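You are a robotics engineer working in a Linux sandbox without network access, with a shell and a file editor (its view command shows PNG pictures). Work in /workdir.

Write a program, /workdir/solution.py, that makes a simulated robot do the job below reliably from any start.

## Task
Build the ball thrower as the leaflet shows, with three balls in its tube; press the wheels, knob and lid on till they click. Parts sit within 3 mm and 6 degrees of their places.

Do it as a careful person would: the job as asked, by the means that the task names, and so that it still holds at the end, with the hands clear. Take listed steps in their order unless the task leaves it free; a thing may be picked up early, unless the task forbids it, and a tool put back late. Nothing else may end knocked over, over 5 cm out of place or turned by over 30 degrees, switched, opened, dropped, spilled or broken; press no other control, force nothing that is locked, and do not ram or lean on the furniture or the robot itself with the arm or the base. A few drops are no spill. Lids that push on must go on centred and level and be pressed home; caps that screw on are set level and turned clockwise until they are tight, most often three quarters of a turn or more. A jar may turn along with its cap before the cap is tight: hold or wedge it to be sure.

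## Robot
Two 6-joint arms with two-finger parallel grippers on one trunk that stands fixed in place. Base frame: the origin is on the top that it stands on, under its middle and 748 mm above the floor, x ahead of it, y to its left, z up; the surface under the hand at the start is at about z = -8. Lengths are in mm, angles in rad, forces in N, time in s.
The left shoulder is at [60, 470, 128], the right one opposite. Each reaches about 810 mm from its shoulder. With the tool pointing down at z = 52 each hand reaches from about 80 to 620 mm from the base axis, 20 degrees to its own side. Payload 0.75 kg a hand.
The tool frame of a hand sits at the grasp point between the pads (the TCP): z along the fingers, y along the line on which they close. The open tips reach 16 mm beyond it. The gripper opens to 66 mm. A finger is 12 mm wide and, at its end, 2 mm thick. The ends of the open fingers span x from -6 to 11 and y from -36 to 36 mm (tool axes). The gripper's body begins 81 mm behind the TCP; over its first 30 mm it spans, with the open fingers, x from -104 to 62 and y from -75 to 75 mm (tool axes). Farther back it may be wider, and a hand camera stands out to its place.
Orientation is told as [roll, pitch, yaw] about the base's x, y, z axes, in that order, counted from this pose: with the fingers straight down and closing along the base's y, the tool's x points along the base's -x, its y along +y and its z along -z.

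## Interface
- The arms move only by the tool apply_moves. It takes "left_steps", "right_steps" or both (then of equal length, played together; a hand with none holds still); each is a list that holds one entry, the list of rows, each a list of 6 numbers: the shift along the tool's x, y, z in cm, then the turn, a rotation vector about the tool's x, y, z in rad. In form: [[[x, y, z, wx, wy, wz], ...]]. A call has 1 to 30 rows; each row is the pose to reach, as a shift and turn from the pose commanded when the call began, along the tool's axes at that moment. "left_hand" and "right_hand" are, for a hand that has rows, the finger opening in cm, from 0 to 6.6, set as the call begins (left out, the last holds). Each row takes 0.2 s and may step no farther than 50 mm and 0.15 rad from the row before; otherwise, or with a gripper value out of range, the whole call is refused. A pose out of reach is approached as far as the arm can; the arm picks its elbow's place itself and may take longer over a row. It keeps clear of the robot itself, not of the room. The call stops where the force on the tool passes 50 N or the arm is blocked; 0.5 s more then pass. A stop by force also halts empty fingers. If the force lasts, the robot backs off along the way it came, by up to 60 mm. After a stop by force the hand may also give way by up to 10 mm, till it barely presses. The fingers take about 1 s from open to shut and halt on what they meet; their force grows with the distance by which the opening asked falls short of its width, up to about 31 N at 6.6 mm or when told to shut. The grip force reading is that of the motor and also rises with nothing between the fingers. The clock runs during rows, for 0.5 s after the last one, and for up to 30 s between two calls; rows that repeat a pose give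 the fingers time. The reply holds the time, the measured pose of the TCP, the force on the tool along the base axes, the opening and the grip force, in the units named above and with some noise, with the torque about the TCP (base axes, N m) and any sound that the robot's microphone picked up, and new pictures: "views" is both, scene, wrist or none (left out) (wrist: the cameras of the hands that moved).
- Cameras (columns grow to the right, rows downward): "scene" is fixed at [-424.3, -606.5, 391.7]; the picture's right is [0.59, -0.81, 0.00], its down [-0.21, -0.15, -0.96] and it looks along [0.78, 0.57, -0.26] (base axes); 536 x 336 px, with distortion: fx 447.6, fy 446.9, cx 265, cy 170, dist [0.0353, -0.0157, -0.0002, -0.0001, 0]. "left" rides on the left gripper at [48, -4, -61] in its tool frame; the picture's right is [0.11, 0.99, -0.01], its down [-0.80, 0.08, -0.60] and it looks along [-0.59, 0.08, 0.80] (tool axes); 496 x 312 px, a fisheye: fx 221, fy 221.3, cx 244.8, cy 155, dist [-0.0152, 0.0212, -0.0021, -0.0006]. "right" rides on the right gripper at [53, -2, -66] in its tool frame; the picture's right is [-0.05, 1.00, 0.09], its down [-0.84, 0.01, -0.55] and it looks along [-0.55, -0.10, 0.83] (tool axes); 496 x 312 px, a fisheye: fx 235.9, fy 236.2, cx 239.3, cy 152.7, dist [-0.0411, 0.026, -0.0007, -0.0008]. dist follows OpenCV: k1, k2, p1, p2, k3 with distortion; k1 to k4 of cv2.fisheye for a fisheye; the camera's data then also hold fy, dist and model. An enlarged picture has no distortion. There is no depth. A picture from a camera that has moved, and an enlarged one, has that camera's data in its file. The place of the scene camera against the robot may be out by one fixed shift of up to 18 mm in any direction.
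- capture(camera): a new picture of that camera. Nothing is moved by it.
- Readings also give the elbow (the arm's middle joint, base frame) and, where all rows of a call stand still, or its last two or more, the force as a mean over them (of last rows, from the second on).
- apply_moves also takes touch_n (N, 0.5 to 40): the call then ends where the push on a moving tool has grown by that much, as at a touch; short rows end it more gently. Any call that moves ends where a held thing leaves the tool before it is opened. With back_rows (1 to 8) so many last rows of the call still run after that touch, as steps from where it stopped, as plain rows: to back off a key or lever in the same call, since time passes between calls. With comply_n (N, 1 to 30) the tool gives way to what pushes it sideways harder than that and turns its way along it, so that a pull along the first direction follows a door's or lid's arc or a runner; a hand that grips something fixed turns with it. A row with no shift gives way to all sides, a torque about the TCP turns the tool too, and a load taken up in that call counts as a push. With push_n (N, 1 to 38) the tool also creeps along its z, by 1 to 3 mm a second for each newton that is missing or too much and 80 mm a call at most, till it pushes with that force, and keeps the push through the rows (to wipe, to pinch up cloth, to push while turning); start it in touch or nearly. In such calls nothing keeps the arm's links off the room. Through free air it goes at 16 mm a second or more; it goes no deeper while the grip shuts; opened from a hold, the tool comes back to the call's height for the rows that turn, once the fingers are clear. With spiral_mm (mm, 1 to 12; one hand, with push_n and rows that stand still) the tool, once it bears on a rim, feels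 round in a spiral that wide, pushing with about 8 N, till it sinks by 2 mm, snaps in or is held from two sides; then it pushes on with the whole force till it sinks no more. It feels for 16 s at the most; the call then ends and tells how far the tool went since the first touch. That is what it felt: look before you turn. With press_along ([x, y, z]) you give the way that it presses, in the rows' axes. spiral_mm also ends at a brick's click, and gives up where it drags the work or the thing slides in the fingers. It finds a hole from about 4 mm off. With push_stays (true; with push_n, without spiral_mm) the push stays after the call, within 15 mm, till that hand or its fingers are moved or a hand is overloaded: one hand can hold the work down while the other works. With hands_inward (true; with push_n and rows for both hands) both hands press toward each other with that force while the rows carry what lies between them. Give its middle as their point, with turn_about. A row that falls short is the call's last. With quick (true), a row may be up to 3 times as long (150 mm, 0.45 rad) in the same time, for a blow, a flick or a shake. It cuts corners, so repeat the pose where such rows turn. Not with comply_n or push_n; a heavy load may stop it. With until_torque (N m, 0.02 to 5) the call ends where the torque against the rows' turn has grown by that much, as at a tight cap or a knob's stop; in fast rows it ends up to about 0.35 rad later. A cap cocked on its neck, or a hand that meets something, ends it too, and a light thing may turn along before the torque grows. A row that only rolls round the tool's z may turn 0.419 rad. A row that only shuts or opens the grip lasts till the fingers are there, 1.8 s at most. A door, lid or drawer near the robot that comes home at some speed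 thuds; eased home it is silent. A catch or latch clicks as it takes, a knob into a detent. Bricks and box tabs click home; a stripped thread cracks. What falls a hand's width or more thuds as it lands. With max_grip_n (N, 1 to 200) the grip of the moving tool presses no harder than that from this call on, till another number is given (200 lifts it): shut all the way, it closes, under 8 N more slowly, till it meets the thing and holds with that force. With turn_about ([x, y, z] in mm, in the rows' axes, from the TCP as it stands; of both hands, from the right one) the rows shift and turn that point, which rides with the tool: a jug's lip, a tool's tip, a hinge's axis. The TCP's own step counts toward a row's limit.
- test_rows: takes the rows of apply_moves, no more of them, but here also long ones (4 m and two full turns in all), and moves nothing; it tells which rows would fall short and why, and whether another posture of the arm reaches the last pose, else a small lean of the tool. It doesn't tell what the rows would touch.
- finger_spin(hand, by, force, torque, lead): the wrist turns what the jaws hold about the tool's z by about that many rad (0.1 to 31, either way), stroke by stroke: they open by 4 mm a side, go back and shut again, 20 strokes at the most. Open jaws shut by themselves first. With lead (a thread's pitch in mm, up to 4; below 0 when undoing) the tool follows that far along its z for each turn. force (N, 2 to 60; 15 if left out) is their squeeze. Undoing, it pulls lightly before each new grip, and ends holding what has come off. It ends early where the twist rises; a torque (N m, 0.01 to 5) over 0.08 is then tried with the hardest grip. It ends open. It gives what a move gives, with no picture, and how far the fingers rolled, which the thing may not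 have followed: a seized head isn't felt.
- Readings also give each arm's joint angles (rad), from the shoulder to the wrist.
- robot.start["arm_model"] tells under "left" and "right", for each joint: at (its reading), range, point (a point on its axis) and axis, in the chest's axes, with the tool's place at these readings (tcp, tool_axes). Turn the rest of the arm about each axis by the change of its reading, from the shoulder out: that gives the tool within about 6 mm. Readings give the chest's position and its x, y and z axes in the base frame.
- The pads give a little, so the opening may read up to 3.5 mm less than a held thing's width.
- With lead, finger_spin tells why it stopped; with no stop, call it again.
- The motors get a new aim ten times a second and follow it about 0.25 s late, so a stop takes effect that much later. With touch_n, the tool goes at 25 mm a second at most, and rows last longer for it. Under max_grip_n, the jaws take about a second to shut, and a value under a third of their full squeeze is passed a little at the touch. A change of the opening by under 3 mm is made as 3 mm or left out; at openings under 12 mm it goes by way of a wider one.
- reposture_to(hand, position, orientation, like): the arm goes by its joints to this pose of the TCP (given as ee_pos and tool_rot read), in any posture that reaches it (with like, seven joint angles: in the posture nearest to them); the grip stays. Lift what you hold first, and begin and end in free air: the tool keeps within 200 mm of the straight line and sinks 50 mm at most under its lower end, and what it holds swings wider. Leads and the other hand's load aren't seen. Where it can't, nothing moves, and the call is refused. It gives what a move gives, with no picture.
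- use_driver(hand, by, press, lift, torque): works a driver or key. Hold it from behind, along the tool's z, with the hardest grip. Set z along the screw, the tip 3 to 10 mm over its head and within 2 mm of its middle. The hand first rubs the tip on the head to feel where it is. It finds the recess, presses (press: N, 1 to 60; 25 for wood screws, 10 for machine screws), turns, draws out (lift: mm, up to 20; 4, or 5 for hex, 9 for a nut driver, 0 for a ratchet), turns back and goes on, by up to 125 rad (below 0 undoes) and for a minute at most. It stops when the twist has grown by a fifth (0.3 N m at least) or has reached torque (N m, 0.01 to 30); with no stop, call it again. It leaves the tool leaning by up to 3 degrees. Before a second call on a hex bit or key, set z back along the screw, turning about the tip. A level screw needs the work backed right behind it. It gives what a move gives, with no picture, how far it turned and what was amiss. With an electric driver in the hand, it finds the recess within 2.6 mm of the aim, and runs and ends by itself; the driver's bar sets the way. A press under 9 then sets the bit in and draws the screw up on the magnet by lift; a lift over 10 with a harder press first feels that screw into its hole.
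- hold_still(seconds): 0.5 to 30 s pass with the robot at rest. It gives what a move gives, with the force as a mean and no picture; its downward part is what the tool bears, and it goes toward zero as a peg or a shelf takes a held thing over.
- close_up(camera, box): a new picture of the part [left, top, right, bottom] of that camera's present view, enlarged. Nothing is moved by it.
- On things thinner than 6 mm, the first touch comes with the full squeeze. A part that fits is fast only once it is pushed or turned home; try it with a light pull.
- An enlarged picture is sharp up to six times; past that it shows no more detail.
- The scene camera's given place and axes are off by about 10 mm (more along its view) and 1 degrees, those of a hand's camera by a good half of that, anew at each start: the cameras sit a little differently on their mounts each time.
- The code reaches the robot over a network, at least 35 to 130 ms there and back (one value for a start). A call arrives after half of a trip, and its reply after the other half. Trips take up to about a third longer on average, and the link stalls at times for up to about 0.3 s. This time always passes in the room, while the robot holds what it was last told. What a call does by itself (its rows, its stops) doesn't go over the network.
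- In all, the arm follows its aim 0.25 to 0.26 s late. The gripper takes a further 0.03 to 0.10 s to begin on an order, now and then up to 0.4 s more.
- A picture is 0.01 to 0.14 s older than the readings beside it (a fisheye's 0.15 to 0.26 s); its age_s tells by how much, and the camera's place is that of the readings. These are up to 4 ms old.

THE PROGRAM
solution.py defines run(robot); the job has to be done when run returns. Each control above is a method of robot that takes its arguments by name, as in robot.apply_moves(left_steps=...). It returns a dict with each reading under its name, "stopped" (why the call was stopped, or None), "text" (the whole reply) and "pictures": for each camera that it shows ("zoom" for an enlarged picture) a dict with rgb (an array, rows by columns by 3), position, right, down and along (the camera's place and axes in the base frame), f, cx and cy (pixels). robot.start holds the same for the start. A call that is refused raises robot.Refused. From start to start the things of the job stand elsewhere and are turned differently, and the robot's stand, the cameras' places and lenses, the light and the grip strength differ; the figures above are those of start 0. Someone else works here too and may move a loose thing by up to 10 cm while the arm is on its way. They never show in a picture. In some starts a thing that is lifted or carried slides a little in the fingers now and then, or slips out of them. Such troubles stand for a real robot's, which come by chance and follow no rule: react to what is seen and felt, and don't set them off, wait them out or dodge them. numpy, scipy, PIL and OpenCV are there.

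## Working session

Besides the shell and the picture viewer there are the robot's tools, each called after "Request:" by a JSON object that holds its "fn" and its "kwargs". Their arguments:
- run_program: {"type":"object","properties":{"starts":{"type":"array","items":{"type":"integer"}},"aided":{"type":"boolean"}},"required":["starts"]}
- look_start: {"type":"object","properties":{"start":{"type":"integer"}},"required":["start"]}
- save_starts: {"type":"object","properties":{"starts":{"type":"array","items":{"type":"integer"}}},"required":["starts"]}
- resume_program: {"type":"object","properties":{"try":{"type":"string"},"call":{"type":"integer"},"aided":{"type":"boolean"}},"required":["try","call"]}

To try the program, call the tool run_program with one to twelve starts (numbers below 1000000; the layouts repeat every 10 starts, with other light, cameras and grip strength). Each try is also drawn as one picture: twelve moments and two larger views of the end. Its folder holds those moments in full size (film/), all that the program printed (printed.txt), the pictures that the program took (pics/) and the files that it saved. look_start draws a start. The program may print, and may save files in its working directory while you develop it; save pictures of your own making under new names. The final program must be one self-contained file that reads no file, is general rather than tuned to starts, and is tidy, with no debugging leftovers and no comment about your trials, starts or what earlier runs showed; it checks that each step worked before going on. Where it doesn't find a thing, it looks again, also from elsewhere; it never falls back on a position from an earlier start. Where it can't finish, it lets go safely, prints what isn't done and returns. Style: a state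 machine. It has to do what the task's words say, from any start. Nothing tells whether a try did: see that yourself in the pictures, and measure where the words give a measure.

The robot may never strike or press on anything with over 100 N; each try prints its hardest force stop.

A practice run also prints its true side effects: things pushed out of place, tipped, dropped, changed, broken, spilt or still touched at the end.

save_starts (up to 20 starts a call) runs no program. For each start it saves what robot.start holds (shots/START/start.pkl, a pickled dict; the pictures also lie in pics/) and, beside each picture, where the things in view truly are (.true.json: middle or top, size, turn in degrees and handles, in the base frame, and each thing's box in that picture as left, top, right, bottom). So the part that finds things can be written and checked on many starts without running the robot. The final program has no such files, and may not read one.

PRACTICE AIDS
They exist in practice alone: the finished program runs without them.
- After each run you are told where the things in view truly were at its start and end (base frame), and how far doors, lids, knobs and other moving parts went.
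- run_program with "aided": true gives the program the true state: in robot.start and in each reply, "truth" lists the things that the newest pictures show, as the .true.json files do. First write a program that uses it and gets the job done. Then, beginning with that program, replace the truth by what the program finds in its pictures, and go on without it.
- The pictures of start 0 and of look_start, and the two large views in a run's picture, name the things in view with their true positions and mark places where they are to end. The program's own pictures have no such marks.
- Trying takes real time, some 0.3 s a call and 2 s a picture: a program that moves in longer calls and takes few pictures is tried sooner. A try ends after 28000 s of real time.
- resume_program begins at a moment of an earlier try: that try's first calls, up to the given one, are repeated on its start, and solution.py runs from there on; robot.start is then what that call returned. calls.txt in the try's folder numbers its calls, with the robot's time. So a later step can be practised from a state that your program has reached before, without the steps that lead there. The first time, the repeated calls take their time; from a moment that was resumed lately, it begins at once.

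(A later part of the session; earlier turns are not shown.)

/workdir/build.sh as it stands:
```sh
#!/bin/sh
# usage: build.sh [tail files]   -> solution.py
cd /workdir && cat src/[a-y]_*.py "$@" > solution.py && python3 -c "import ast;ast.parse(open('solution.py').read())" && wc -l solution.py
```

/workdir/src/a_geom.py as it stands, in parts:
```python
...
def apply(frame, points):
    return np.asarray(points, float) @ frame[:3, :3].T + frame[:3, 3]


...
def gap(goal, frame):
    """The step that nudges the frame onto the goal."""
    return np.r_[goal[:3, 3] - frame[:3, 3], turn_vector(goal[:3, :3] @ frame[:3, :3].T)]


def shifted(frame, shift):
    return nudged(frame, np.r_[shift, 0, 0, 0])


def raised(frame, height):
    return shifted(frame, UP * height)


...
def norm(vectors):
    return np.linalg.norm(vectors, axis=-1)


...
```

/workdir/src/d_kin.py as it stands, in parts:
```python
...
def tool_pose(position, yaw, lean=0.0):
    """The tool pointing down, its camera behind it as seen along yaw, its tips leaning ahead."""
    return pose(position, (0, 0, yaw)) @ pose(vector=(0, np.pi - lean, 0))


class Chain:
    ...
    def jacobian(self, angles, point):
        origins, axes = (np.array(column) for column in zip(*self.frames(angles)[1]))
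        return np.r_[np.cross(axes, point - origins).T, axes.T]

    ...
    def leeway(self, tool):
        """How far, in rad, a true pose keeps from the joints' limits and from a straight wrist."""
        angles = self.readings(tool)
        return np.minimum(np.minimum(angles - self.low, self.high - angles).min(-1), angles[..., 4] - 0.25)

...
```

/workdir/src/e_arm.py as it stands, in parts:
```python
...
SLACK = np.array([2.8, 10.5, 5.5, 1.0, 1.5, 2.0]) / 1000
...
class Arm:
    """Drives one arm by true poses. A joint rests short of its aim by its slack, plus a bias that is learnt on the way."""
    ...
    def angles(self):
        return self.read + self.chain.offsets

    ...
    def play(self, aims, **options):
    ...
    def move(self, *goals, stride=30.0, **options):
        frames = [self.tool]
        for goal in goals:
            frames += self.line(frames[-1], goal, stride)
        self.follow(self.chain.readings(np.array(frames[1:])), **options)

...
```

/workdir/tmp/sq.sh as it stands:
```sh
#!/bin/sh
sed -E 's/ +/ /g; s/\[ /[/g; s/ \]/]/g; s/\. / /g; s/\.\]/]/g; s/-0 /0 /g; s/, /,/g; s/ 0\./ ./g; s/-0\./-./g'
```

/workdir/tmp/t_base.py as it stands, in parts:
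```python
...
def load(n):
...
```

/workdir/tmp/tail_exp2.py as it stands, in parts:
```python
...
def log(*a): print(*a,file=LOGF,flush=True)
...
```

Request:
{"fn": "run_program", "kwargs": {"starts": [21,28,29], "aided": true}}

```text
start 21: the program crashed; ended at 725 s after 427 calls; force stops 0; side effects: bt ball1 is still touched; picture: runs/010_start21/film.png
truly, at the start (base frame, mm): thrower base middle [342.0, 44.0, 62.0], turned -88.0 degrees; white ball chute middle [174.0, 281.0, 16.0], turned -94.0 degrees; wheel motor middle [184.0, -56.0, 27.0], turned -82.0 degrees; wheel motor middle [199.0, -125.0, 27.0], turned -107.0 degrees; orange ramp middle [458.0, -252.0, 24.0], turned -96.0 degrees; red wheel guard middle [543.0, -209.0, 42.0], turned -2.0 degrees; battery pack middle [96.0, 317.0, 23.0], turned -64.0 degrees; clear feed tube middle [261.0, 419.0, 64.0], turned -107.0 degrees; yellow practice ball middle [386.0, 379.0, 28.0], turned -98.0 degrees; yellow practice ball middle [376.0, 310.0, 28.0], turned -101.0 degrees; yellow practice ball middle [367.0, 241.0, 28.0], turned 136.0 degrees; green throwing wheel middle [316.0, -179.0, 5.0], turned -124.0 degrees; green throwing wheel middle [390.0, -149.0, 5.0], turned -76.0 degrees; white speed knob middle [280.0, 263.0, 6.0], turned -99.0 degrees; blue tube lid middle [285.0, 329.0, 6.0], turned -93.0 degrees; ball holder middle [376.0, 310.0, 3.0], turned -98.0 degrees
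truly, at the end (base frame, mm): thrower base middle [314.0, 45.0, 62.0], turned -80.0 degrees; white ball chute middle [316.0, 34.0, 48.0], turned -80.0 degrees; wheel motor middle [370.0, 13.0, 59.0], turned -22.0 degrees; wheel motor middle [273.0, -4.0, 59.0], turned 23.0 degrees; orange ramp middle [333.0, -59.0, 56.0], turned -80.0 degrees; red wheel guard middle [321.0, 4.0, 73.0], turned -80.0 degrees; battery pack middle [96.0, 317.0, 23.0], turned -64.0 degrees; clear feed tube middle [320.0, 83.0, 134.0], turned -110.0 degrees; yellow practice ball middle [393.0, 377.0, 28.0], turned -97.0 degrees; yellow practice ball middle [456.0, 127.0, 264.0], turned -58.0 degrees; yellow practice ball middle [376.0, 239.0, 28.0], turned 137.0 degrees; green throwing wheel middle [370.0, 13.0, 83.0], turned -95.0 degrees; green throwing wheel middle [273.0, -4.0, 84.0], turned 2.0 degrees; white speed knob middle [240.0, 53.0, 43.0], turned -72.0 degrees; blue tube lid middle [285.0, 329.0, 6.0], turned -93.0 degrees; leaflet middle [566.0, 166.0, 135.0], turned -85.0 degrees
Traceback (most recent call last):
  File "solution.py", line 1194, in run
    travel(a,raised(bench.base.frame@rel,entry+15)@inverse(held),th)
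    ~~~~~~^^^^^^^^^^^^^^^^^^^^^^^^^^^^^^^^^^^^^^^^^^^^^^^^^^^^^^^^^^
  File "solution.py", line 1171, in travel
    a.move(*route(a,goal,P,bench.obstacles(thing)));a.move(goal)
                                                    ~~~~~~^^^^^^
  File "solution.py", line 780, in move
    self.follow(self.chain.readings(np.array(frames[1:])), **options)
    ~~~~~~~~~~~^^^^^^^^^^^^^^^^^^^^^^^^^^^^^^^^^^^^^^^^^^^^^^^^^^^^^^
  File "solution.py", line 772, in follow
    self.play(aims + aims[-1:], **options)
    ~~~~~~~~~^^^^^^^^^^^^^^^^^^^^^^^^^^^^^
  File "solution.py", line 749, in play
    self.note(self.robot.apply_moves(**{self.hand + "_steps": [rows]}, **options))
              ~~~~~~~~~~~~~~~~~~~~~~^^^^^^^^^^^^^^^^^^^^^^^^^^^^^^^^^^^^^^^^^^^^^
Refused: row 1 steps farther than a row can; nothing moved

start 28: the program ran to its end; ended at 769 s after 461 calls; force stops 1, the hardest at 74 N; side effects: bt tube is still touched; bt ball2 is still touched; picture: runs/010_start28/film.png
truly, at the start (base frame, mm): thrower base middle [270.0, 40.0, 61.0], turned -97.0 degrees; white ball chute middle [282.0, 327.0, 15.0], turned -86.0 degrees; wheel motor middle [163.0, -167.0, 26.0], turned -112.0 degrees; wheel motor middle [328.0, -238.0, 26.0], turned -120.0 degrees; orange ramp middle [202.0, -246.0, 23.0], turned 79.0 degrees; red wheel guard middle [444.0, -228.0, 40.0], turned 2.0 degrees; battery pack middle [146.0, 275.0, 22.0], turned -94.0 degrees; clear feed tube middle [378.0, 395.0, 63.0], turned -104.0 degrees; yellow practice ball middle [468.0, 332.0, 25.0], turned -120.0 degrees; yellow practice ball middle [463.0, 259.0, 25.0], turned -94.0 degrees; yellow practice ball middle [457.0, 186.0, 25.0], turned -94.0 degrees; green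 throwing wheel middle [249.0, -146.0, 5.0], turned -84.0 degrees; green throwing wheel middle [382.0, -176.0, 5.0], turned -91.0 degrees; white speed knob middle [368.0, 235.0, 6.0], turned -125.0 degrees; blue tube lid middle [354.0, 308.0, 5.0], turned -90.0 degrees; ball holder middle [463.0, 259.0, 1.0], turned -94.0 degrees
truly, at the end (base frame, mm): thrower base middle [270.0, 40.0, 61.0], turned -97.0 degrees; white ball chute middle [268.0, 30.0, 47.0], turned 83.0 degrees; wheel motor middle [314.0, -7.0, 58.0], turned 167.0 degrees; wheel motor middle [217.0, 5.0, 58.0], turned 6.0 degrees; orange ramp middle [258.0, -66.0, 54.0], turned -97.0 degrees; red wheel guard middle [265.0, -1.0, 72.0], turned -97.0 degrees; battery pack middle [208.0, 142.0, 53.0], turned -97.0 degrees; clear feed tube middle [359.0, 317.0, 143.0], turned -117.0 degrees; yellow practice ball middle [276.0, 127.0, 128.0], turned -109.0 degrees; yellow practice ball middle [233.0, 654.0, 16.0], turned -114.0 degrees; yellow practice ball middle [365.0, 311.0, 218.0], turned -96.0 degrees; green throwing wheel middle [314.0, -7.0, 82.0], turned 14.0 degrees; green throwing wheel middle [217.0, 5.0, 82.0], turned -83.0 degrees; white speed knob middle [202.0, 69.0, 42.0], turned 49.0 degrees; blue tube lid middle [354.0, 308.0, 5.0], turned -89.0 degrees; ball holder middle [462.0, 259.0, 1.0], turned -95.0 degrees

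start 29: the program ran to its end; ended at 683 s after 401 calls; force stops 3, the hardest at 70 N; side effects: bt ball2 broken; bt tube is still touched; picture: runs/010_start29/film.png
truly, at the start (base frame, mm): thrower base middle [316.0, 47.0, 58.0], turned -98.0 degrees; white ball chute middle [177.0, 274.0, 15.0], turned -125.0 degrees; wheel motor middle [113.0, -68.0, 25.0], turned -98.0 degrees; wheel motor middle [99.0, -159.0, 25.0], turned -67.0 degrees; orange ramp middle [328.0, -200.0, 22.0], turned -58.0 degrees; red wheel guard middle [484.0, -119.0, 39.0], turned 10.0 degrees; battery pack middle [209.0, 417.0, 21.0], turned -87.0 degrees; clear feed tube middle [301.0, 422.0, 60.0], turned -111.0 degrees; yellow practice ball middle [422.0, 424.0, 26.0], turned -51.0 degrees; yellow practice ball middle [436.0, 357.0, 26.0], turned -78.0 degrees; yellow practice ball middle [450.0, 291.0, 26.0], turned 167.0 degrees; green throwing wheel middle [246.0, -129.0, 4.0], turned -77.0 degrees; green throwing wheel middle [378.0, -147.0, 4.0], turned -108.0 degrees; white speed knob middle [234.0, 253.0, 5.0], turned -104.0 degrees; blue tube lid middle [278.0, 350.0, 5.0], turned -67.0 degrees; ball holder middle [436.0, 357.0, 2.0], turned -78.0 degrees
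truly, at the end (base frame, mm): thrower base middle [316.0, 47.0, 58.0], turned -97.0 degrees; white ball chute middle [314.0, 37.0, 45.0], turned -97.0 degrees; wheel motor middle [357.0, 1.0, 55.0], turned -23.0 degrees; wheel motor middle [265.0, 13.0, 55.0], turned 29.0 degrees; orange ramp middle [303.0, -54.0, 52.0], turned -97.0 degrees; red wheel guard middle [312.0, 7.0, 69.0], turned -97.0 degrees; battery pack middle [259.0, 144.0, 51.0], turned -97.0 degrees; clear feed tube middle [269.0, 338.0, 141.0], turned -135.0 degrees; yellow practice ball middle [425.0, 421.0, 26.0], turned -64.0 degrees; yellow practice ball middle [439.0, 354.0, 26.0], turned -88.0 degrees; yellow practice ball middle [331.0, 136.0, 119.0], turned 176.0 degrees; green throwing wheel middle [357.0, 1.0, 78.0], turned -156.0 degrees; green throwing wheel middle [265.0, 13.0, 78.0], turned -162.0 degrees; white speed knob middle [252.0, 75.0, 41.0], turned -109.0 degrees; blue tube lid middle [278.0, 350.0, 5.0], turned -67.0 degrees; ball holder middle [439.0, 354.0, 2.0], turned -78.0 degrees
```

```bash
cd /workdir && for s in 28 29 21; do echo "#### $s"; grep -E '^(==|spiral| after|TROUBLE|FAILED|ball)' runs/010_start$s/log.txt | tmp/sq.sh | cut -c1-330; done
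```

```text
#### 28
== chute left cost 1.1 lean .00
spiral [0.1 -1 12 -3.8 -1 7.1] [-.4 1.3 .4 -10.5 -5.5 -1] [-.6,0.2,3.7] 12.5s stopped in row 3 (left hand): it sank and bears again,or is held from two sides; the commanded pose is now the measured one ['the left tool went since the first touch: [-.8,3.7,-8.2]','stopped in row 3 (left hand): it sank and bears again,or is held fr
 after [-.4 1.3 .4 -10.5 -5.5 -1] [0.3,-.3,2.1]
== motor right cost .6 lean .00
spiral [-.3 .1 20.9 -3 2.3 2] [0.8 0 -.2 .2 -9.6 -2.1] [0.7,2.1,5.2] 4.9s stopped in row 3 (right hand): it sank and bears again,or is held from two sides; the commanded pose is now the measured one ['the right tool went since the first touch: [-.2,-.3,-15.8]','stopped in row 3 (right hand): it sank and bears again,or is held fr
 after [0.8 0 -.2 .2 -9.6 -2.1] [-.4,-.3,3.2]
== motor right cost .6 lean .00
spiral [-.1 .3 19.6 -1.4 -.7 1.7] [0.6 .7 -.5 .3 -1.7 -1.5] [-.1,0.5,4.6] 7.0s stopped in row 3 (right hand): it sank and bears again,or is held from two sides; the commanded pose is now the measured one ['the right tool went since the first touch: [-.2,-1.2,-16.7]','stopped in row 3 (right hand): it sank and bears again,or is h
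 after [0.6 .7 -.5 .3 -1.7 -1.5] [1.0,1.5,2.6]
== wheel right cost 1.0 lean .00
spiral [1.3 -1.4 16.3 -2.1 4.3 -1.9] [-.2 -.7 .5 6 -2.4 -13.4] [-2.2,-3.2,-2.1] 13.4s stopped in row 3 (right hand): it sank and bears again,or is held from two sides; the commanded pose is now the measured one ['the right tool went since the first touch: [-1.3,-.1,-.1]','heard: snap','stopped in row 3 (right hand): it sank and 
 after [-.2 -.7 .7 6 -2.4 -13.3] [-2.1,-3.9,-1.6]
== wheel right cost 1.2 lean .00
spiral [0.2 .4 20.4 1.1 -.1 -1.8] [0.9 .4 -.4 28.2 -14.4 2.6] [0.0,-.4,1.9] 5.0s stopped in row 3 (right hand): it sank and bears again,or is held from two sides; the commanded pose is now the measured one ['the right tool went since the first touch: [-.9,-2.3,-16.5]','heard: snap','stopped in row 3 (right hand): it sank and bea
 after [0.9 .4 -.4 28.2 -14.4 2.6] [-.4,-1.7,2.0]
== ramp right cost 1.3 lean .12
spiral [-.1 .1 10.6 -2.1 -.6 .3] [0.6 -1.3 -.7 30.6 -11.3 15.3] [0.9,0.3,6.6] 8.7s stopped in row 3 (right hand): it sank and bears again,or is held from two sides; the commanded pose is now the measured one ['the right tool went since the first touch: [-.6,-3.7,-8.6]','stopped in row 3 (right hand): it sank and bears again,or i
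 after [0.6 -1.1 -.7 30.6 -11.3 15.4] [1.3,0.9,6.3]
== guard right cost .6 lean .00
spiral [-1.3 -.7 11.1 -8.2 5.5 -2] [-3 .2 4.1 5.6 .7 5.9] [1.4,1.4,6.2] 10.4s stopped in row 3 (right hand): it sank and bears again,or is held from two sides; the commanded pose is now the measured one ['the right tool went since the first touch: [-3.0,-2.4,-6.1]','stopped in row 3 (right hand): it sank and bears again,or is he
 after [-3 .2 4.1 5.6 .7 5.9] [-.4,1.4,6.2]
== knob left cost 1.4 lean .00
spiral [0.1 .7 13.5 4.4 3.4 5.1] [0 .3 1.6 -8.9 -8.5 2.8] [1.2,-6.0,10.3] 18.0s None ['the left tool went since the first touch: [-.7,0.9,0.0]']
 after [0 .3 1.6 -8.9 -8.5 2.8] [0.5,-4.6,9.5]
== battery left cost .9 lean .12
spiral [0.5 -.8 13.8 -5 -5 -4.3] [0.2 .2 .1 -25.3 -26.7 3.7] [10.9,-9.9,3.8] 18.6s None ['the left tool went since the first touch: [-1.7,2.1,0.4]']
 after [0.2 .2 .1 -25.3 -26.7 1.8] [9.7,-10.1,4.7]
== tube left cost .6 lean .12
spiral [0 .7 21.6 2.1 2.7 0] [0 -1 -1.7 -13.9 -.7 16.3] [-.9,-1.7,8.6] 18.4s None ['the left tool went since the first touch: [0.0,0.6,-.4]']
 after [0.1 -1.1 -1.7 -14.6 -1.2 18.3] [-.8,-2.1,7.2]
== ball left cost 3.0 lean .12
ball [0.1 -.9 -.9 -16.4 -15.3 -4.3]
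== ball left cost 3.0 lean .12
ball [1.4 .4 .5 -17 -13.8 -.1]
== ball left cost 3.0 lean .12
ball [-.3 -.8 -3 -7.2 -8.5 -1.2]
== lid left cost 1.6 lean .12
TROUBLE the left arm was stopped: stopped in row 16 (left hand): the force on the tool passed its limit at 74 N (the readings are from after the stop); the commanded pose is now the measured one 28.0]
#### 29
== chute left cost 1.1 lean .12
spiral [-.3 -.3 10.3 -3.3 -2.8 -1.4] [-.8 -1.1 -.5 -43.7 -34.4 -12.6] [2.4,0.3,4.7] 18.4s None ['the left tool went since the first touch: [-1.2,1.3,-1.0]']
 after [-.8 -1.1 -.5 -43.7 -34.4 -12.6] [3.2,-.7,4.7]
== motor left cost .8 lean .12
spiral [-1.3 .1 20.1 3.8 2.3 0] [1.2 -.6 -.5 -37.8 -16.8 -43.4] [-7.2,2.4,7.4] 19.0s None ['the left tool went since the first touch: [-.1,1.2,-.7]']
 after [1.3 -.6 -.5 -37.8 -16.8 -43.4] [-5.8,2.5,7.6]
== motor right cost .6 lean .00
spiral [-1.4 -.2 18.5 1.7 2.7 -.6] [-.4 .6 -.8 46.8 -22 -7.5] [-1.9,-3.8,9.4] 19.0s None ['the right tool went since the first touch: [0.0,-1.3,-.9]']
 after [-.4 .6 -.9 46.8 -22 -7.5] [-1.0,-3.4,10.5]
== wheel right cost 1.2 lean .24
spiral [0.7 .1 18.1 1.9 -2.6 .4] [1.6 .6 -.4 13.5 -18.6 12.1] [-1.2,-3.3,5.8] 3.4s stopped in row 3 (right hand): it sank and bears again,or is held from two sides; the commanded pose is now the measured one ['the right tool went since the first touch: [0.3,-.4,-14.5]','heard: snap','stopped in row 3 (right hand): it sank and be
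 after [1.6 .5 -.4 13.5 -18.6 12.1] [-1.3,-2.6,5.1]
== wheel right cost 1.0 lean .00
spiral [1.9 -.9 18.9 2.1 -1.7 -6.7] [-.7 -.1 -48.2 6.2 -3.6 17.3] [0.5,3.0,15.2] 9.6s None ['the right tool went since the first touch: [-1.7,-.3,-62.4]','heard: snap']
 after [-.7 -.1 -48.2 6.2 -3.6 17.3] [-.6,2.5,15.4]
== ramp right cost .8 lean .00
spiral [0.3 -1.7 6.8 -14.8 2.4 -5.9] [0.2 -.7 1.2 46.1 -15.9 15.1] [0.0,7.0,3.6] 17.8s None ['the right tool went since the first touch: [-.5,-.5,-.6]']
 after [0.3 -.8 1.2 46.2 -16 12.1] [0.3,7.7,4.9]
== guard right cost 1.0 lean .24
spiral [0 .5 13.9 2.7 -1.4 4] [-2.2 1.9 -.1 28.9 2.8 1.5] [0.5,0.7,5.5] 5.5s stopped in row 3 (right hand): it sank and bears again,or is held from two sides; the commanded pose is now the measured one ['the right tool went since the first touch: [-.3,-1.9,-10.6]','stopped in row 3 (right hand): it sank and bears again,or is hel
 after [-2.2 1.9 -.1 28.9 2.8 1.5] [1.2,1.5,5.7]
== knob left cost 1.4 lean .00
spiral [0.1 -.1 12.6 2.1 4 -0] [-.2 -2.9 -8.2 -19.4 3.2 -3.9] [0.3,-.1,5.1] 5.4s stopped in row 3 (left hand): it sank and bears again,or is held from two sides; the commanded pose is now the measured one ['the left tool went since the first touch: [-.5,-1.4,-19.0]','stopped in row 3 (left hand): it sank and bears again,or is he
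 after [-.1 -2.9 -8.2 -19.7 1.2 -3.9] [0.3,-.6,6.1]
== battery left cost 1.4 lean .12
spiral [-1.5 -.7 12.8 -1.9 9.2 -1.3] [-.3 -.7 0 -6.5 -20.7 16.1] [13.4,0.7,3.5] 18.5s None ['the left tool went since the first touch: [-.1,0.1,-.8]']
 after [-.3 -.8 0 -6.7 -22.7 16.1] [12.2,1.1,3.3]
== tube left cost .6 lean .12
spiral [0.7 -.4 20.9 -4.5 -6.7 .2] [2 -3.5 -2.1 -23.9 -27.3 33.8] [0.3,1.4,7.7] 18.8s None ['the left tool went since the first touch: [0.0,-1.0,-.9]']
 after [1.8 -3.7 -2.1 -25.1 -25.7 33.5] [-.3,1.6,7.3]
== ball left cost 2.7 lean .12
ball [-1.4 0 -6.8 6 .4 -2.1]
== ball left cost 2.7 lean .12
TROUBLE the left arm was stopped: stopped in row 18 (left hand): the force on the tool passed its limit at 58 N (the readings are from after the stop); the commanded pose is now the measured one 84]
== ball left cost 2.7 lean .12
TROUBLE the left arm was stopped: stopped in row 8 (left hand): the force on the tool passed its limit at 60 N (the readings are from after the stop); the commanded pose is now the measured one [0.0,-.1,128.2]
== lid left cost 1.3 lean .12
TROUBLE the left arm was stopped: stopped in row 12 (left hand): the force on the tool passed its limit at 70 N (the readings are from after the stop); the commanded pose is now the measured one tion: [0.0,-.1,128.2]
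#### 21
== chute left cost 1.1 lean .12
spiral [-1 0 13.3 -.2 .5 -2] [0.1 -1.5 -.1 4.4 -4.4 -2.5] [-.6,2.9,8.2] 18.2s None ['the left tool went since the first touch: [0.8,-.4,-1.1]']
 after [0 -1.5 0 4.3 -4.5 -.5] [-.4,2.8,5.7]
== motor left cost 1.1 lean .24
spiral [0.1 -1.1 20.4 -2.1 -.1 -.2] [1 -.2 .2 1.8 -15.2 5.4] [1.0,-1.8,5.7] 11.1s stopped in row 3 (left hand): it sank and bears again,or is held from two sides; the commanded pose is now the measured one ['the left tool went since the first touch: [-.6,3.0,-18.4]','stopped in row 3 (left hand): it sank and bears again,or is he
 after [1 -.3 .2 1.8 -15.3 5.4] [0.6,-1.5,5.2]
== motor right cost .6 lean .00
spiral [1.5 1.7 24.1 4.6 -2 -1] [-.6 .7 .7 9.5 -22.1 -15.2] [-.2,2.1,6.3] 13.0s stopped in row 3 (right hand): it sank and bears again,or is held from two sides; the commanded pose is now the measured one ['the right tool went since the first touch: [-4.5,-4.4,-17.9]','stopped in row 3 (right hand): it sank and bears again,or is
 after [-.6 .7 .7 9.5 -22.1 -15.2] [1.0,1.7,3.2]
== wheel right cost 1.4 lean .24
spiral [-2.2 .8 20.7 -1.7 -1.2 3.9] [0.5 .8 .4 20.4 -40.5 -8.8] [0.2,0.9,5.8] 12.7s stopped in row 3 (right hand): it sank and bears again,or is held from two sides; the commanded pose is now the measured one ['the right tool went since the first touch: [-.1,-.5,-1.1]','heard: snap','stopped in row 3 (right hand): it sank and be
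 after [0.6 .8 .4 20.4 -40.5 -8.8] [0.4,0.2,4.6]
== wheel right cost 1.0 lean .00
spiral [-1.3 -.1 16.2 -4.5 5.6 -1.2] [1.6 .3 1.9 25.6 2.7 15.1] [-9.3,-9.0,10.1] 18.6s None ['the right tool went since the first touch: [1.7,-1.0,0.4]']
 after [1.6 .4 1.9 25.6 2.7 15.2] [-8.0,-10.1,11.4]
== ramp right cost 1.1 lean .00
spiral [0.7 -.1 12.1 1.5 7.5 -3] [0.3 -.6 -.9 4.1 1 -2.4] [1.1,1.6,5.5] 6.0s stopped in row 3 (right hand): it sank and bears again,or is held from two sides; the commanded pose is now the measured one ['the right tool went since the first touch: [-.8,-.9,-9.1]','stopped in row 3 (right hand): it sank and bears again,or is held 
 after [0.3 -.6 -.9 4.1 1 -2.4] [0.8,1.9,5.0]
== guard right cost 1.1 lean .24
spiral [-2.1 .8 14.1 .2 2.6 -.7] [3.7 3.7 9.6 17.6 -11.6 -6.5] [-.8,-4.3,7.2] 17.6s None ['the right tool went since the first touch: [3.3,-1.1,-.8]']
 after [3.7 3.7 9.6 17.6 -11.6 -6.5] [-.2,-3.4,6.1]
spiral [-3.1 .2 11.3 -8.4 10.5 4.1] [-8.1 -.3 -1.1 -24.8 22.4 -3.8] [-.2,1.5,5.4] 14.0s stopped in row 3 (right hand): it sank and bears again,or is held from two sides; the commanded pose is now the measured one ['the right tool went since the first touch: [-4.9,-.7,-11.6]','stopped in row 3 (right hand): it sank and bears agai
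 after [-8.1 -.3 -1.1 -24.8 22.4 -3.8] [0.5,2.2,5.0]
== knob left cost 1.4 lean .00
spiral [-.2 0 14.2 -1.5 -3.7 -.9] [-.6 .2 .9 -11.6 -6.8 5.8] [0.6,-.4,10.9] 18.0s None ['the left tool went since the first touch: [-.6,0.8,-.2]']
 after [-.6 .2 .9 -11.6 -6.8 5.8] [1.1,-.3,11.2]
== battery left cost 1.4 lean .24
spiral [-3.1 9.3 9.4 23.8 24.3 .2] [-25.2 3.9 -52.1 4.3 21.9 -3.7] [-.5,0.0,1.1] 20.7s None ['the left tool went since the first touch: [-17.7,0.0,-4.9]']
 after [-25.2 3.9 -52.1 4.3 21.9 -3.7] [0.1,-1.0,1.4]
== tube left cost .6 lean .12
spiral [-1.4 -18.3 31.8 -32.9 -58 14.4] [-3.1 -23.8 -41.2 -42.1 -66.6 -3] [3.3,-1.9,0.4] 12.6s None []
 after [-3.1 -23.8 -41.2 -42.1 -66.6 -3] [2.3,-3.5,0.2]
== ball left cost 3.4 lean .12
```

```bash
cd /workdir
cat > tmp/tail_poise.py <<'E'
import pickle
def run(robot):
    rng=np.random.default_rng(int(robot.start['left_ee_pos'][0]*10));D=[]
    arms=[Arm(robot,h) for h in('left','right')]
    park=lambda a:tool_pose((300,a.side*470,250),-a.side*1.57)
    for a in arms: a.move(park(a))
    for a in arms:
        for n in range(7):
            while 1:
                G=tool_pose((rng.uniform(200,380),rng.uniform(-40,120),215),rng.uniform(-3,3),rng.choice([0,0,.12,.24]))
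                if a.chain.leeway(G)>.2 and a.chain.leeway(raised(G,20))>.1 and abs(a.chain.angles(G)[5])<1.7: break
            pt=np.array([0,0,35.]);a.move(raised(G,20));a.move(raised(G,20));a.move(raised(G,4));a.play([a.aim])
            for peck in range(3):
                g=shifted(G,np.r_[rng.normal(0,1,2),0]);rec=dict(hand=a.hand,it=[],down=[],q=a.angles,peck=peck)
                lead=np.array([0,0,0,1,1,1])*[.008,.012,.02][(n+peck)%3];rec['lead']=lead[3]
                aim=a.read+a.bias
                for it in range(6):
                    here=apply(a.tool,pt);J=a.chain.jacobian(a.angles,here);e=np.r_[apply(g,pt)-here,gap(g,a.tool)[3:]]
                    ch=np.linalg.solve(J[[0,1,2,5]][:,[1,3,4,5]],e[[0,1,2,5]]);land=e-J[:,1]*e[2]/J[2,1]
                    rec['it'].append(dict(e=e,land=land,ch=ch,aim=a.aim,read=a.read))
                    if it==5: break
                    c=np.r_[0,0,0,ch[1:]];mv=np.abs(c)>[1,1,1,.0008,.0008,.0015];aim=aim+c*mv*(1 if it<2 else .6)
                    a.play([aim-lead*mv]*2+[aim]*2)
                for d in np.r_[np.arange(6,36,3)]:
                    a.play([aim+np.array([0,d/1000,0,0,0,0])]);rec['down'].append(dict(aim=a.aim,read=a.read,e=apply(g,pt)-apply(a.tool,pt)))
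                up=aim-np.array([0,SLACK[1],0,0,0,0]);a.play([up]*2);rec['up']=dict(aim=a.aim,read=a.read);D.append(rec)
        a.move(park(a))
    pickle.dump(D,open('log.pkl','wb'))
E
./build.sh tmp/tail_poise.py
```

```text
1172 solution.py
```

Request:
{"fn": "run_program", "kwargs": {"starts": [21,28], "aided": true}}

```text
start 21: the program ran to its end; ended at 770 s after 736 calls; force stops 0; side effects: none; picture: runs/011_start21/film.png
truly, at the start (base frame, mm): thrower base middle [342.0, 44.0, 62.0], turned -88.0 degrees; white ball chute middle [174.0, 281.0, 16.0], turned -94.0 degrees; wheel motor middle [184.0, -56.0, 27.0], turned -82.0 degrees; wheel motor middle [199.0, -125.0, 27.0], turned -107.0 degrees; orange ramp middle [458.0, -252.0, 24.0], turned -96.0 degrees; red wheel guard middle [543.0, -209.0, 42.0], turned -2.0 degrees; battery pack middle [96.0, 317.0, 23.0], turned -64.0 degrees; clear feed tube middle [261.0, 419.0, 64.0], turned -107.0 degrees; yellow practice ball middle [386.0, 379.0, 28.0], turned -98.0 degrees; yellow practice ball middle [376.0, 310.0, 28.0], turned -101.0 degrees; yellow practice ball middle [367.0, 241.0, 28.0], turned 136.0 degrees; green throwing wheel middle [316.0, -179.0, 5.0], turned -124.0 degrees; green throwing wheel middle [390.0, -149.0, 5.0], turned -76.0 degrees; white speed knob middle [280.0, 263.0, 6.0], turned -99.0 degrees; blue tube lid middle [285.0, 329.0, 6.0], turned -93.0 degrees; ball holder middle [376.0, 310.0, 3.0], turned -98.0 degrees
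truly, at the end (base frame, mm): thrower base middle [342.0, 44.0, 62.0], turned -88.0 degrees; white ball chute middle [174.0, 281.0, 16.0], turned -94.0 degrees; wheel motor middle [184.0, -56.0, 27.0], turned -82.0 degrees; wheel motor middle [199.0, -125.0, 27.0], turned -107.0 degrees; orange ramp middle [458.0, -252.0, 24.0], turned -96.0 degrees; red wheel guard middle [543.0, -209.0, 42.0], turned -2.0 degrees; battery pack middle [96.0, 317.0, 23.0], turned -64.0 degrees; clear feed tube middle [261.0, 419.0, 64.0], turned -107.0 degrees; yellow practice ball middle [386.0, 379.0, 28.0], turned -98.0 degrees; yellow practice ball middle [376.0, 310.0, 28.0], turned -101.0 degrees; yellow practice ball middle [367.0, 241.0, 28.0], turned 136.0 degrees; green throwing wheel middle [316.0, -179.0, 5.0], turned -124.0 degrees; green throwing wheel middle [390.0, -149.0, 5.0], turned -76.0 degrees; white speed knob middle [280.0, 263.0, 6.0], turned -99.0 degrees; blue tube lid middle [285.0, 329.0, 6.0], turned -93.0 degrees; ball holder middle [376.0, 310.0, 3.0], turned -98.0 degrees

start 28: the program ran to its end; ended at 803 s after 734 calls; force stops 0; side effects: none; picture: runs/011_start28/film.png
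truly, at the start (base frame, mm): thrower base middle [270.0, 40.0, 61.0], turned -97.0 degrees; white ball chute middle [282.0, 327.0, 15.0], turned -86.0 degrees; wheel motor middle [163.0, -167.0, 26.0], turned -112.0 degrees; wheel motor middle [328.0, -238.0, 26.0], turned -120.0 degrees; orange ramp middle [202.0, -246.0, 23.0], turned 79.0 degrees; red wheel guard middle [444.0, -228.0, 40.0], turned 2.0 degrees; battery pack middle [146.0, 275.0, 22.0], turned -94.0 degrees; clear feed tube middle [378.0, 395.0, 63.0], turned -104.0 degrees; yellow practice ball middle [468.0, 332.0, 25.0], turned -120.0 degrees; yellow practice ball middle [463.0, 259.0, 25.0], turned -94.0 degrees; yellow practice ball middle [457.0, 186.0, 25.0], turned -94.0 degrees; green throwing wheel middle [249.0, -146.0, 5.0], turned -84.0 degrees; green throwing wheel middle [382.0, -176.0, 5.0], turned -91.0 degrees; white speed knob middle [368.0, 235.0, 6.0], turned -125.0 degrees; blue tube lid middle [354.0, 308.0, 5.0], turned -90.0 degrees; ball holder middle [463.0, 259.0, 1.0], turned -94.0 degrees
truly, at the end (base frame, mm): thrower base middle [270.0, 40.0, 61.0], turned -97.0 degrees; white ball chute middle [282.0, 327.0, 15.0], turned -86.0 degrees; wheel motor middle [163.0, -167.0, 26.0], turned -112.0 degrees; wheel motor middle [328.0, -238.0, 26.0], turned -120.0 degrees; orange ramp middle [202.0, -246.0, 23.0], turned 79.0 degrees; red wheel guard middle [444.0, -228.0, 40.0], turned 2.0 degrees; battery pack middle [146.0, 275.0, 22.0], turned -94.0 degrees; clear feed tube middle [378.0, 395.0, 63.0], turned -104.0 degrees; yellow practice ball middle [468.0, 332.0, 25.0], turned -120.0 degrees; yellow practice ball middle [463.0, 259.0, 25.0], turned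 -94.0 degrees; yellow practice ball middle [457.0, 186.0, 25.0], turned -94.0 degrees; green throwing wheel middle [249.0, -146.0, 5.0], turned -84.0 degrees; green throwing wheel middle [382.0, -176.0, 5.0], turned -91.0 degrees; white speed knob middle [368.0, 235.0, 6.0], turned -125.0 degrees; blue tube lid middle [354.0, 308.0, 5.0], turned -90.0 degrees; ball holder middle [463.0, 259.0, 1.0], turned -94.0 degrees
```

```bash
cd /workdir && cat > tmp/t_poise.py <<'E'
import pickle,numpy as np,glob,sys
np.set_printoptions(precision=1,suppress=True,linewidth=200)
D=sum((pickle.load(open(f,'rb')) for f in sorted(glob.glob('runs/011_*/log.pkl'))),[])
for lead in(.008,.012,.02):
    R=[r for r in D if r['lead']==lead]
    L=np.array([[np.linalg.norm(i['land'][:2]) for i in r['it']] for r in R]);Y=np.array([[abs(i['land'][5])*1000 for i in r['it']] for r in R])
    print(lead,len(R),'med',np.median(L,0).round(2).tolist(),'p85',np.percentile(L,85,0).round(2).tolist(),'yaw',np.median(Y,0),'ever<.3',(L.min(1)<.3).mean().round(2))
    for j in(3,4,5):
        lag=[[(i['aim'][j]-i['read'][j])*1000 for p,i in zip(r['it'],r['it'][1:]) if i['aim'][j]!=p['aim'][j]] for r in R]
        print('   joint',j,'landing sd',np.sqrt(np.mean([np.var(l,ddof=1) for l in lag if len(l)>1])).round(2))
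for r in D[:12]:
    print('z',np.array([-d['e'][2] for d in r['down']]),'moved',(r['down'][-1]['read']-r['it'][-1]['read'])*1000,'z0 %.1f'%-r['it'][-1]['e'][2])
M=np.array([(r['down'][-1]['read']-r['it'][-1]['read'])*1000 for r in D]);print('rms moved',np.sqrt((M**2).mean(0)),(np.abs(M)>.5).mean(0))
M=np.array([(r['it'][-1]['read']-r['it'][0]['read'])*1000 for r in D]);print('rms moved in settle',np.sqrt((M**2).mean(0)),(np.abs(M)>.5).mean(0))
lag=np.array([[(d['aim'][1]-d['read'][1])*1000 for d in r['down'][4:]] for r in D]);print('lag sd within',lag.std(1).mean(),'ptp',np.percentile(np.ptp(lag,axis=1),[50,90,100]))
E
python3 tmp/t_poise.py
```

```text
0.008 28 med [1.8, 0.92, 0.9, 0.94, 0.88, 0.64] p85 [3.05, 1.89, 1.75, 1.56, 1.4, 1.35] yaw [1.2 2.2 1.5 1.2 1.8 0.9] ever<.3 0.21
   joint 3 landing sd 2.38
   joint 4 landing sd 3.28
   joint 5 landing sd 2.49
0.012 28 med [1.74, 1.51, 1.2, 0.93, 1.02, 0.96] p85 [2.97, 2.15, 1.62, 1.83, 1.58, 1.58] yaw [2.1 1.9 0.8 1.2 1.1 1.3] ever<.3 0.18
   joint 3 landing sd 2.19
   joint 4 landing sd 3.86
   joint 5 landing sd 2.34
0.02 28 med [1.76, 1.39, 0.91, 1.3, 1.11, 0.73] p85 [3.2, 2.33, 1.47, 1.93, 1.64, 1.18] yaw [1.6 2.2 1.5 1.8 1.5 2.1] ever<.3 0.25
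   joint 3 landing sd 1.99
   joint 4 landing sd 3.93
   joint 5 landing sd 2.53
z [ 8.6  8.3  6.9  5.2  3.8  2.   0.3 -0.1 -1.6 -3.3] moved [-1.1 25.7  2.6  2.4 -2.1  0.4] z0 8.8
z [ 4.6  4.6  4.6  2.3  1.9 -1.4 -1.9 -1.9 -2.3 -5.9] moved [ 1.  26.1  4.9 -0.4  3.6  9.9] z0 7.3
z [ 7.4  7.1  5.8  4.1  3.2  0.7  0.4 -0.  -5.  -5. ] moved [-0.8 26.2  3.   3.3 -1.1  1. ] z0 7.3
z [-1.6 -1.6 -1.5 -1.4 -1.5 -1.5 -2.4 -3.9 -4.8 -7. ] moved [-0.8 12.1 -0.7  3.1  1.   0.4] z0 -1.2
z [-0.8 -0.8 -0.8  0.4  0.4  0.5 -2.1 -2.  -2.7 -5. ] moved [-0.3  9.  -0.9  2.5  0.2  1.5] z0 -0.8
z [ -1.8  -3.   -4.   -4.1  -4.1  -4.2  -5.   -5.1  -5.1 -10. ] moved [ 0.  15.6  1.1  2.6  2.9  0.6] z0 -1.8
z [-3.3 -3.3 -3.1 -2.9 -3.  -3.  -3.1 -6.  -6.3 -6.7] moved [-0.   8.6 -2.8  3.  -4.6  0.5] z0 -3.3
z [-2.6 -0.6 -0.6 -0.8 -2.7 -2.7 -3.3 -6.7 -6.5 -6.3] moved [-0.1 11.7 -3.4 -0.9  4.6 -0.2] z0 -1.6
z [-3.6 -3.7 -3.6 -3.6 -3.7 -3.8 -6.1 -6.1 -7.  -8.3] moved [-1.   9.9 -0.4  6.1  4.  -2.1] z0 -3.6
z [ 7.5  7.5  5.3  5.2  2.1  1.8  1.5  0.7 -1.  -2. ] moved [-1.  23.8 -6.3 -0.6 -2.9 -0.6] z0 7.5
z [ 7.3  6.8  6.8  2.7  1.3 -1.  -1.4 -1.4 -4.6 -4.8] moved [-2.  29.3 -3.7  3.7  5.2 -2.6] z0 8.4
z [ 3.9  4.   2.   1.9  1.8 -0.3 -1.3 -1.8 -6.  -6.9] moved [ 0.3 24.  -3.1  3.5  6.6 -0.1] z0 3.9
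rms moved [ 0.8 18.6  4.7  3.7  4.9  2.6] [0.5 1.  0.9 0.9 0.9 0.7]
rms moved in settle [ 1.4  1.3  8.1  8.2 10.   3.8] [0.7 0.6 0.9 1.  1.  0.9]
lag sd within 2.241218417989446 ptp [ 5.9 10.9 14.7]
```

```bash
cd /workdir && cat > tmp/t_poise2.py <<'E'
import pickle,numpy as np,glob,sys
np.set_printoptions(precision=1,suppress=True,linewidth=200)
D=sum((pickle.load(open(f,'rb')) for f in sorted(glob.glob('runs/011_*/log.pkl'))),[])
for r in (D[1],D[9],D[52]):
    S=r['it']+r['down']+[r['up']];a0=S[0]['read'];print('q',r['q'].round(2).tolist())
    for j in range(6):
        print(j,'aim',' '.join('%5.1f'%((s['aim'][j]-a0[j])*1000) for s in S));print('  read',' '.join('%5.1f'%((s['read'][j]-a0[j])*1000) for s in S))
E
python3 tmp/t_poise2.py; cat tmp/tail_step.py
```

```text
q [-1.15, 0.43, 1.13, 0.23, 1.53, -1.18]
0 aim  -0.2   1.3   1.3   1.3   1.3   1.3   1.3   1.3   1.3   1.3   1.3   1.3   1.3   1.3   1.3   1.3   1.3
  read   0.0  -0.3  -0.6   0.1   1.5   0.9   2.5   2.0   1.9   2.8   2.8   2.2   1.7   2.3   2.1   2.0   1.7
1 aim -38.6 -13.7 -13.7 -13.7 -13.7 -13.7  -7.7  -4.7  -1.7   1.3   4.3   7.3  10.3  13.3  16.3  19.3 -24.2
  read   0.0   0.2  -1.8  -0.4  -1.2   0.0   5.3   4.2   4.9   9.2  10.3  17.6  19.6  19.7  19.6  26.2   1.4
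2 aim   2.1 -10.4 -10.4 -10.4 -10.4 -10.4 -10.4 -10.4 -10.4 -10.4 -10.4 -10.4 -10.4 -10.4 -10.4 -10.4 -10.4
  read   0.0 -10.2 -10.6 -12.8 -11.9 -14.3 -14.0 -12.2 -13.1 -11.9 -12.1 -12.0 -13.2 -13.4 -11.6  -9.5  -8.5
3 aim   2.3   2.6   8.3   9.4   7.6   7.6   7.6   7.6   7.6   7.6   7.6   7.6   7.6   7.6   7.6   7.6   7.6
  read   0.0  -1.1   3.3   6.8   1.1  10.4   9.5  10.6  10.6   9.4   9.4   9.5  10.4   9.3  10.4  10.0   8.6
4 aim  -3.5  -3.8   1.2   4.5   6.8   8.7   8.7   8.7   8.7   8.7   8.7   8.7   8.7   8.7   8.7   8.7   8.7
  read   0.0  -2.6  -2.6   1.5   0.6   3.7  13.7  10.5  10.8   7.6   6.8   9.9  13.8  11.0   6.9   7.3   9.8
5 aim  -4.2  -9.6  -9.6  -8.4  -8.4  -7.2  -7.2  -7.2  -7.2  -7.2  -7.2  -7.2  -7.2  -7.2  -7.2  -7.2  -7.2
  read   0.0  -6.8  -8.9  -6.2  -6.5 -12.2  -4.9  -5.7  -5.8  -5.0  -5.3  -5.5  -4.2  -3.5  -4.2  -2.3  -3.1
q [-1.15, 0.56, 0.9, 0.04, 1.56, -0.32]
0 aim  -6.5  -3.8  -3.8  -3.8  -3.8  -3.8  -3.8  -3.8  -3.8  -3.8  -3.8  -3.8  -3.8  -3.8  -3.8  -3.8  -3.8
  read   0.0   0.1  -0.0  -0.3  -0.4  -0.1  -0.3  -0.4  -0.7  -0.4  -0.7  -0.8   0.2  -0.4  -0.3  -1.0  -0.4
1 aim -29.4 -18.2 -18.2 -18.2 -18.2 -18.2 -12.2  -9.2  -6.2  -3.2  -0.2   2.8   5.8   8.8  11.8  14.8 -28.7
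  read   0.0  -0.2   0.3   0.3  -0.0  -0.2  -0.8  -0.5   5.2   3.3  11.9  14.0  16.1  18.0  21.7  23.6  12.3
2 aim  -4.1  -9.5  -9.5  -9.5  -9.5  -9.5  -9.5  -9.5  -9.5  -9.5  -9.5  -9.5  -9.5  -9.5  -9.5  -9.5  -9.5
  read   0.0  -3.7  -5.1  -9.1  -9.5  -8.9  -7.8  -8.3 -10.5  -6.9 -10.5 -12.8 -14.8 -15.2 -15.5 -15.3 -17.4
3 aim   5.7   8.3  10.8  12.4   8.5   8.5   8.5   8.5   8.5   8.5   8.5   8.5   8.5   8.5   8.5   8.5   8.5
  read   0.0   0.9   1.0  10.8   5.2   8.3   9.0   8.9   6.1   5.4   8.4   8.4   5.3   4.7   5.8   7.8   8.3
4 aim   6.0   6.9   6.9   6.9   7.5  10.3  10.3  10.3  10.3  10.3  10.3  10.3  10.3  10.3  10.3  10.3  10.3
  read   0.0   4.2   5.2   8.2   4.9   9.8   7.3   7.5  12.5   6.4  11.9  12.1   7.8   8.3   8.4   6.8  12.0
5 aim  -0.8   1.0   1.0   1.0   1.0  -1.3  -1.3  -1.3  -1.3  -1.3  -1.3  -1.3  -1.3  -1.3  -1.3  -1.3  -1.3
  read   0.0   0.2   0.1  -0.0   3.8  -0.8  -1.0  -0.1  -0.5  -0.3  -0.8  -0.8   1.1   0.4  -0.5  -1.4  -0.2
q [-0.9, 0.72, 0.64, 0.01, 1.77, -1.26]
0 aim   4.3   0.8   0.8   0.8   0.8   0.8   0.8   0.8   0.8   0.8   0.8   0.8   0.8   0.8   0.8   0.8   0.8
  read   0.0  -1.4  -4.0  -4.0  -3.8  -3.6  -2.9  -2.9  -2.3  -2.3  -3.2  -2.7  -2.7  -2.5  -2.2  -2.5  -2.9
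1 aim -42.4 -39.0 -39.0 -39.0 -39.0 -39.0 -33.0 -30.0 -27.0 -24.0 -21.0 -18.0 -15.0 -12.0  -9.0  -6.0 -49.5
  read   0.0  -3.5  -4.0  -3.1  -2.7  -3.4  -4.2  -3.4  -2.8  -2.7  -1.7  -3.6  -3.6  -0.4  -0.5  13.3  -2.3
2 aim  11.4  28.0  28.0  28.0  28.0  28.0  28.0  28.0  28.0  28.0  28.0  28.0  28.0  28.0  28.0  28.0  28.0
  read   0.0  21.8  19.0  10.9  11.2   3.8  12.3  11.9   6.1   5.6   7.0  13.7  13.7  10.2  17.6  12.2  13.1
3 aim  -3.0   0.9   3.8   6.2   6.2   6.2   6.2   6.2   6.2   6.2   6.2   6.2   6.2   6.2   6.2   6.2   6.2
  read   0.0  -1.3   3.2   8.0   7.5   9.8   6.2   6.8   7.4   7.4   8.7   8.7   8.7   7.4   7.7   7.4   9.7
4 aim  -4.2 -16.9 -21.1 -21.1 -19.7 -17.0 -17.0 -17.0 -17.0 -17.0 -17.0 -17.0 -17.0 -17.0 -17.0 -17.0 -17.0
  read   0.0 -15.8 -18.2 -12.4 -15.0  -9.8 -12.1 -10.6  -3.6  -3.1  -8.0 -12.8 -12.8 -10.0 -16.3  -5.8 -10.7
5 aim  11.4   7.0  11.0  11.0   8.1   8.1   8.1   8.1   8.1   8.1   8.1   8.1   8.1   8.1   8.1   8.1   8.1
  read   0.0  -2.9  -0.6   4.4  -1.5  -1.7  -1.9  -1.7  -0.9  -0.9  -1.6  -1.1  -1.1  -1.2  -1.0  -1.5  -1.3
import pickle
np.set_printoptions(precision=2,suppress=True,linewidth=200)
def run(robot):
    a,b=[Arm(robot,h) for h in('left','right')];M=[]
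    def rec(n): M.append((n,a.aim.copy(),a.read.copy(),{k:v for k,v in a.reply.items() if k not in('pictures','truth')}))
    b.move(tool_pose((300,-470,250),1.57))
    a.move(tool_pose((330,180,220),-.8));rec('still')
    for i in range(8): a.note(robot.hold_still(seconds=.5));rec('still')
    for i in range(8): a.play([a.aim]);rec('still')
    for i in range(4):
        p=robot.capture(camera='left')['pictures']['left'];print(np.array(p['position']).tolist(),np.array(p['along']).round(5).tolist())
    for j in range(6):
        for s in [1]*10+[-1]*16+[1]*12:
            a.play([a.aim+np.eye(6)[j]*s*[1,2.5,2,1,1,1][j]/1000]);rec(f'j{j}')
    B=[t for t in robot.start['truth'] if 'base' in t['name']][0]
    a.grip(0)
    for xy in[(B['centre'][0]+65,B['centre'][1]+15),(130,70)]:
        T=tool_pose((*xy,200),np.pi/2 if xy[0]>200 else 0) if xy[0]<200 else tool_pose((*xy,200),-np.pi/2)
        a.move(T);z=B['foot_top_z'][0]+16+(30 if xy[0]>200 else 0)
        if xy[0]>200: continue
        a.move(raised(T,z+30-200))
        for k in range(26):
            a.follow([a.chain.readings(raised(T,z+30-200-3*k))],free=False);rec('press')
            if a.reply['left_force'][2]>28: break
        for j in range(6):
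            for s in(1,-1,-1,1):
                a.play([a.aim+np.eye(6)[j]*s*[30,15,15,50,15,20][j]/1000]*2);rec(f'c{j}')
        a.follow([a.chain.readings(raised(T,z-10-200)),a.chain.readings(raised(T,z+20-200))],free=False);a.move(T)
    pickle.dump((M,robot.start),open('log.pkl','wb'))
```

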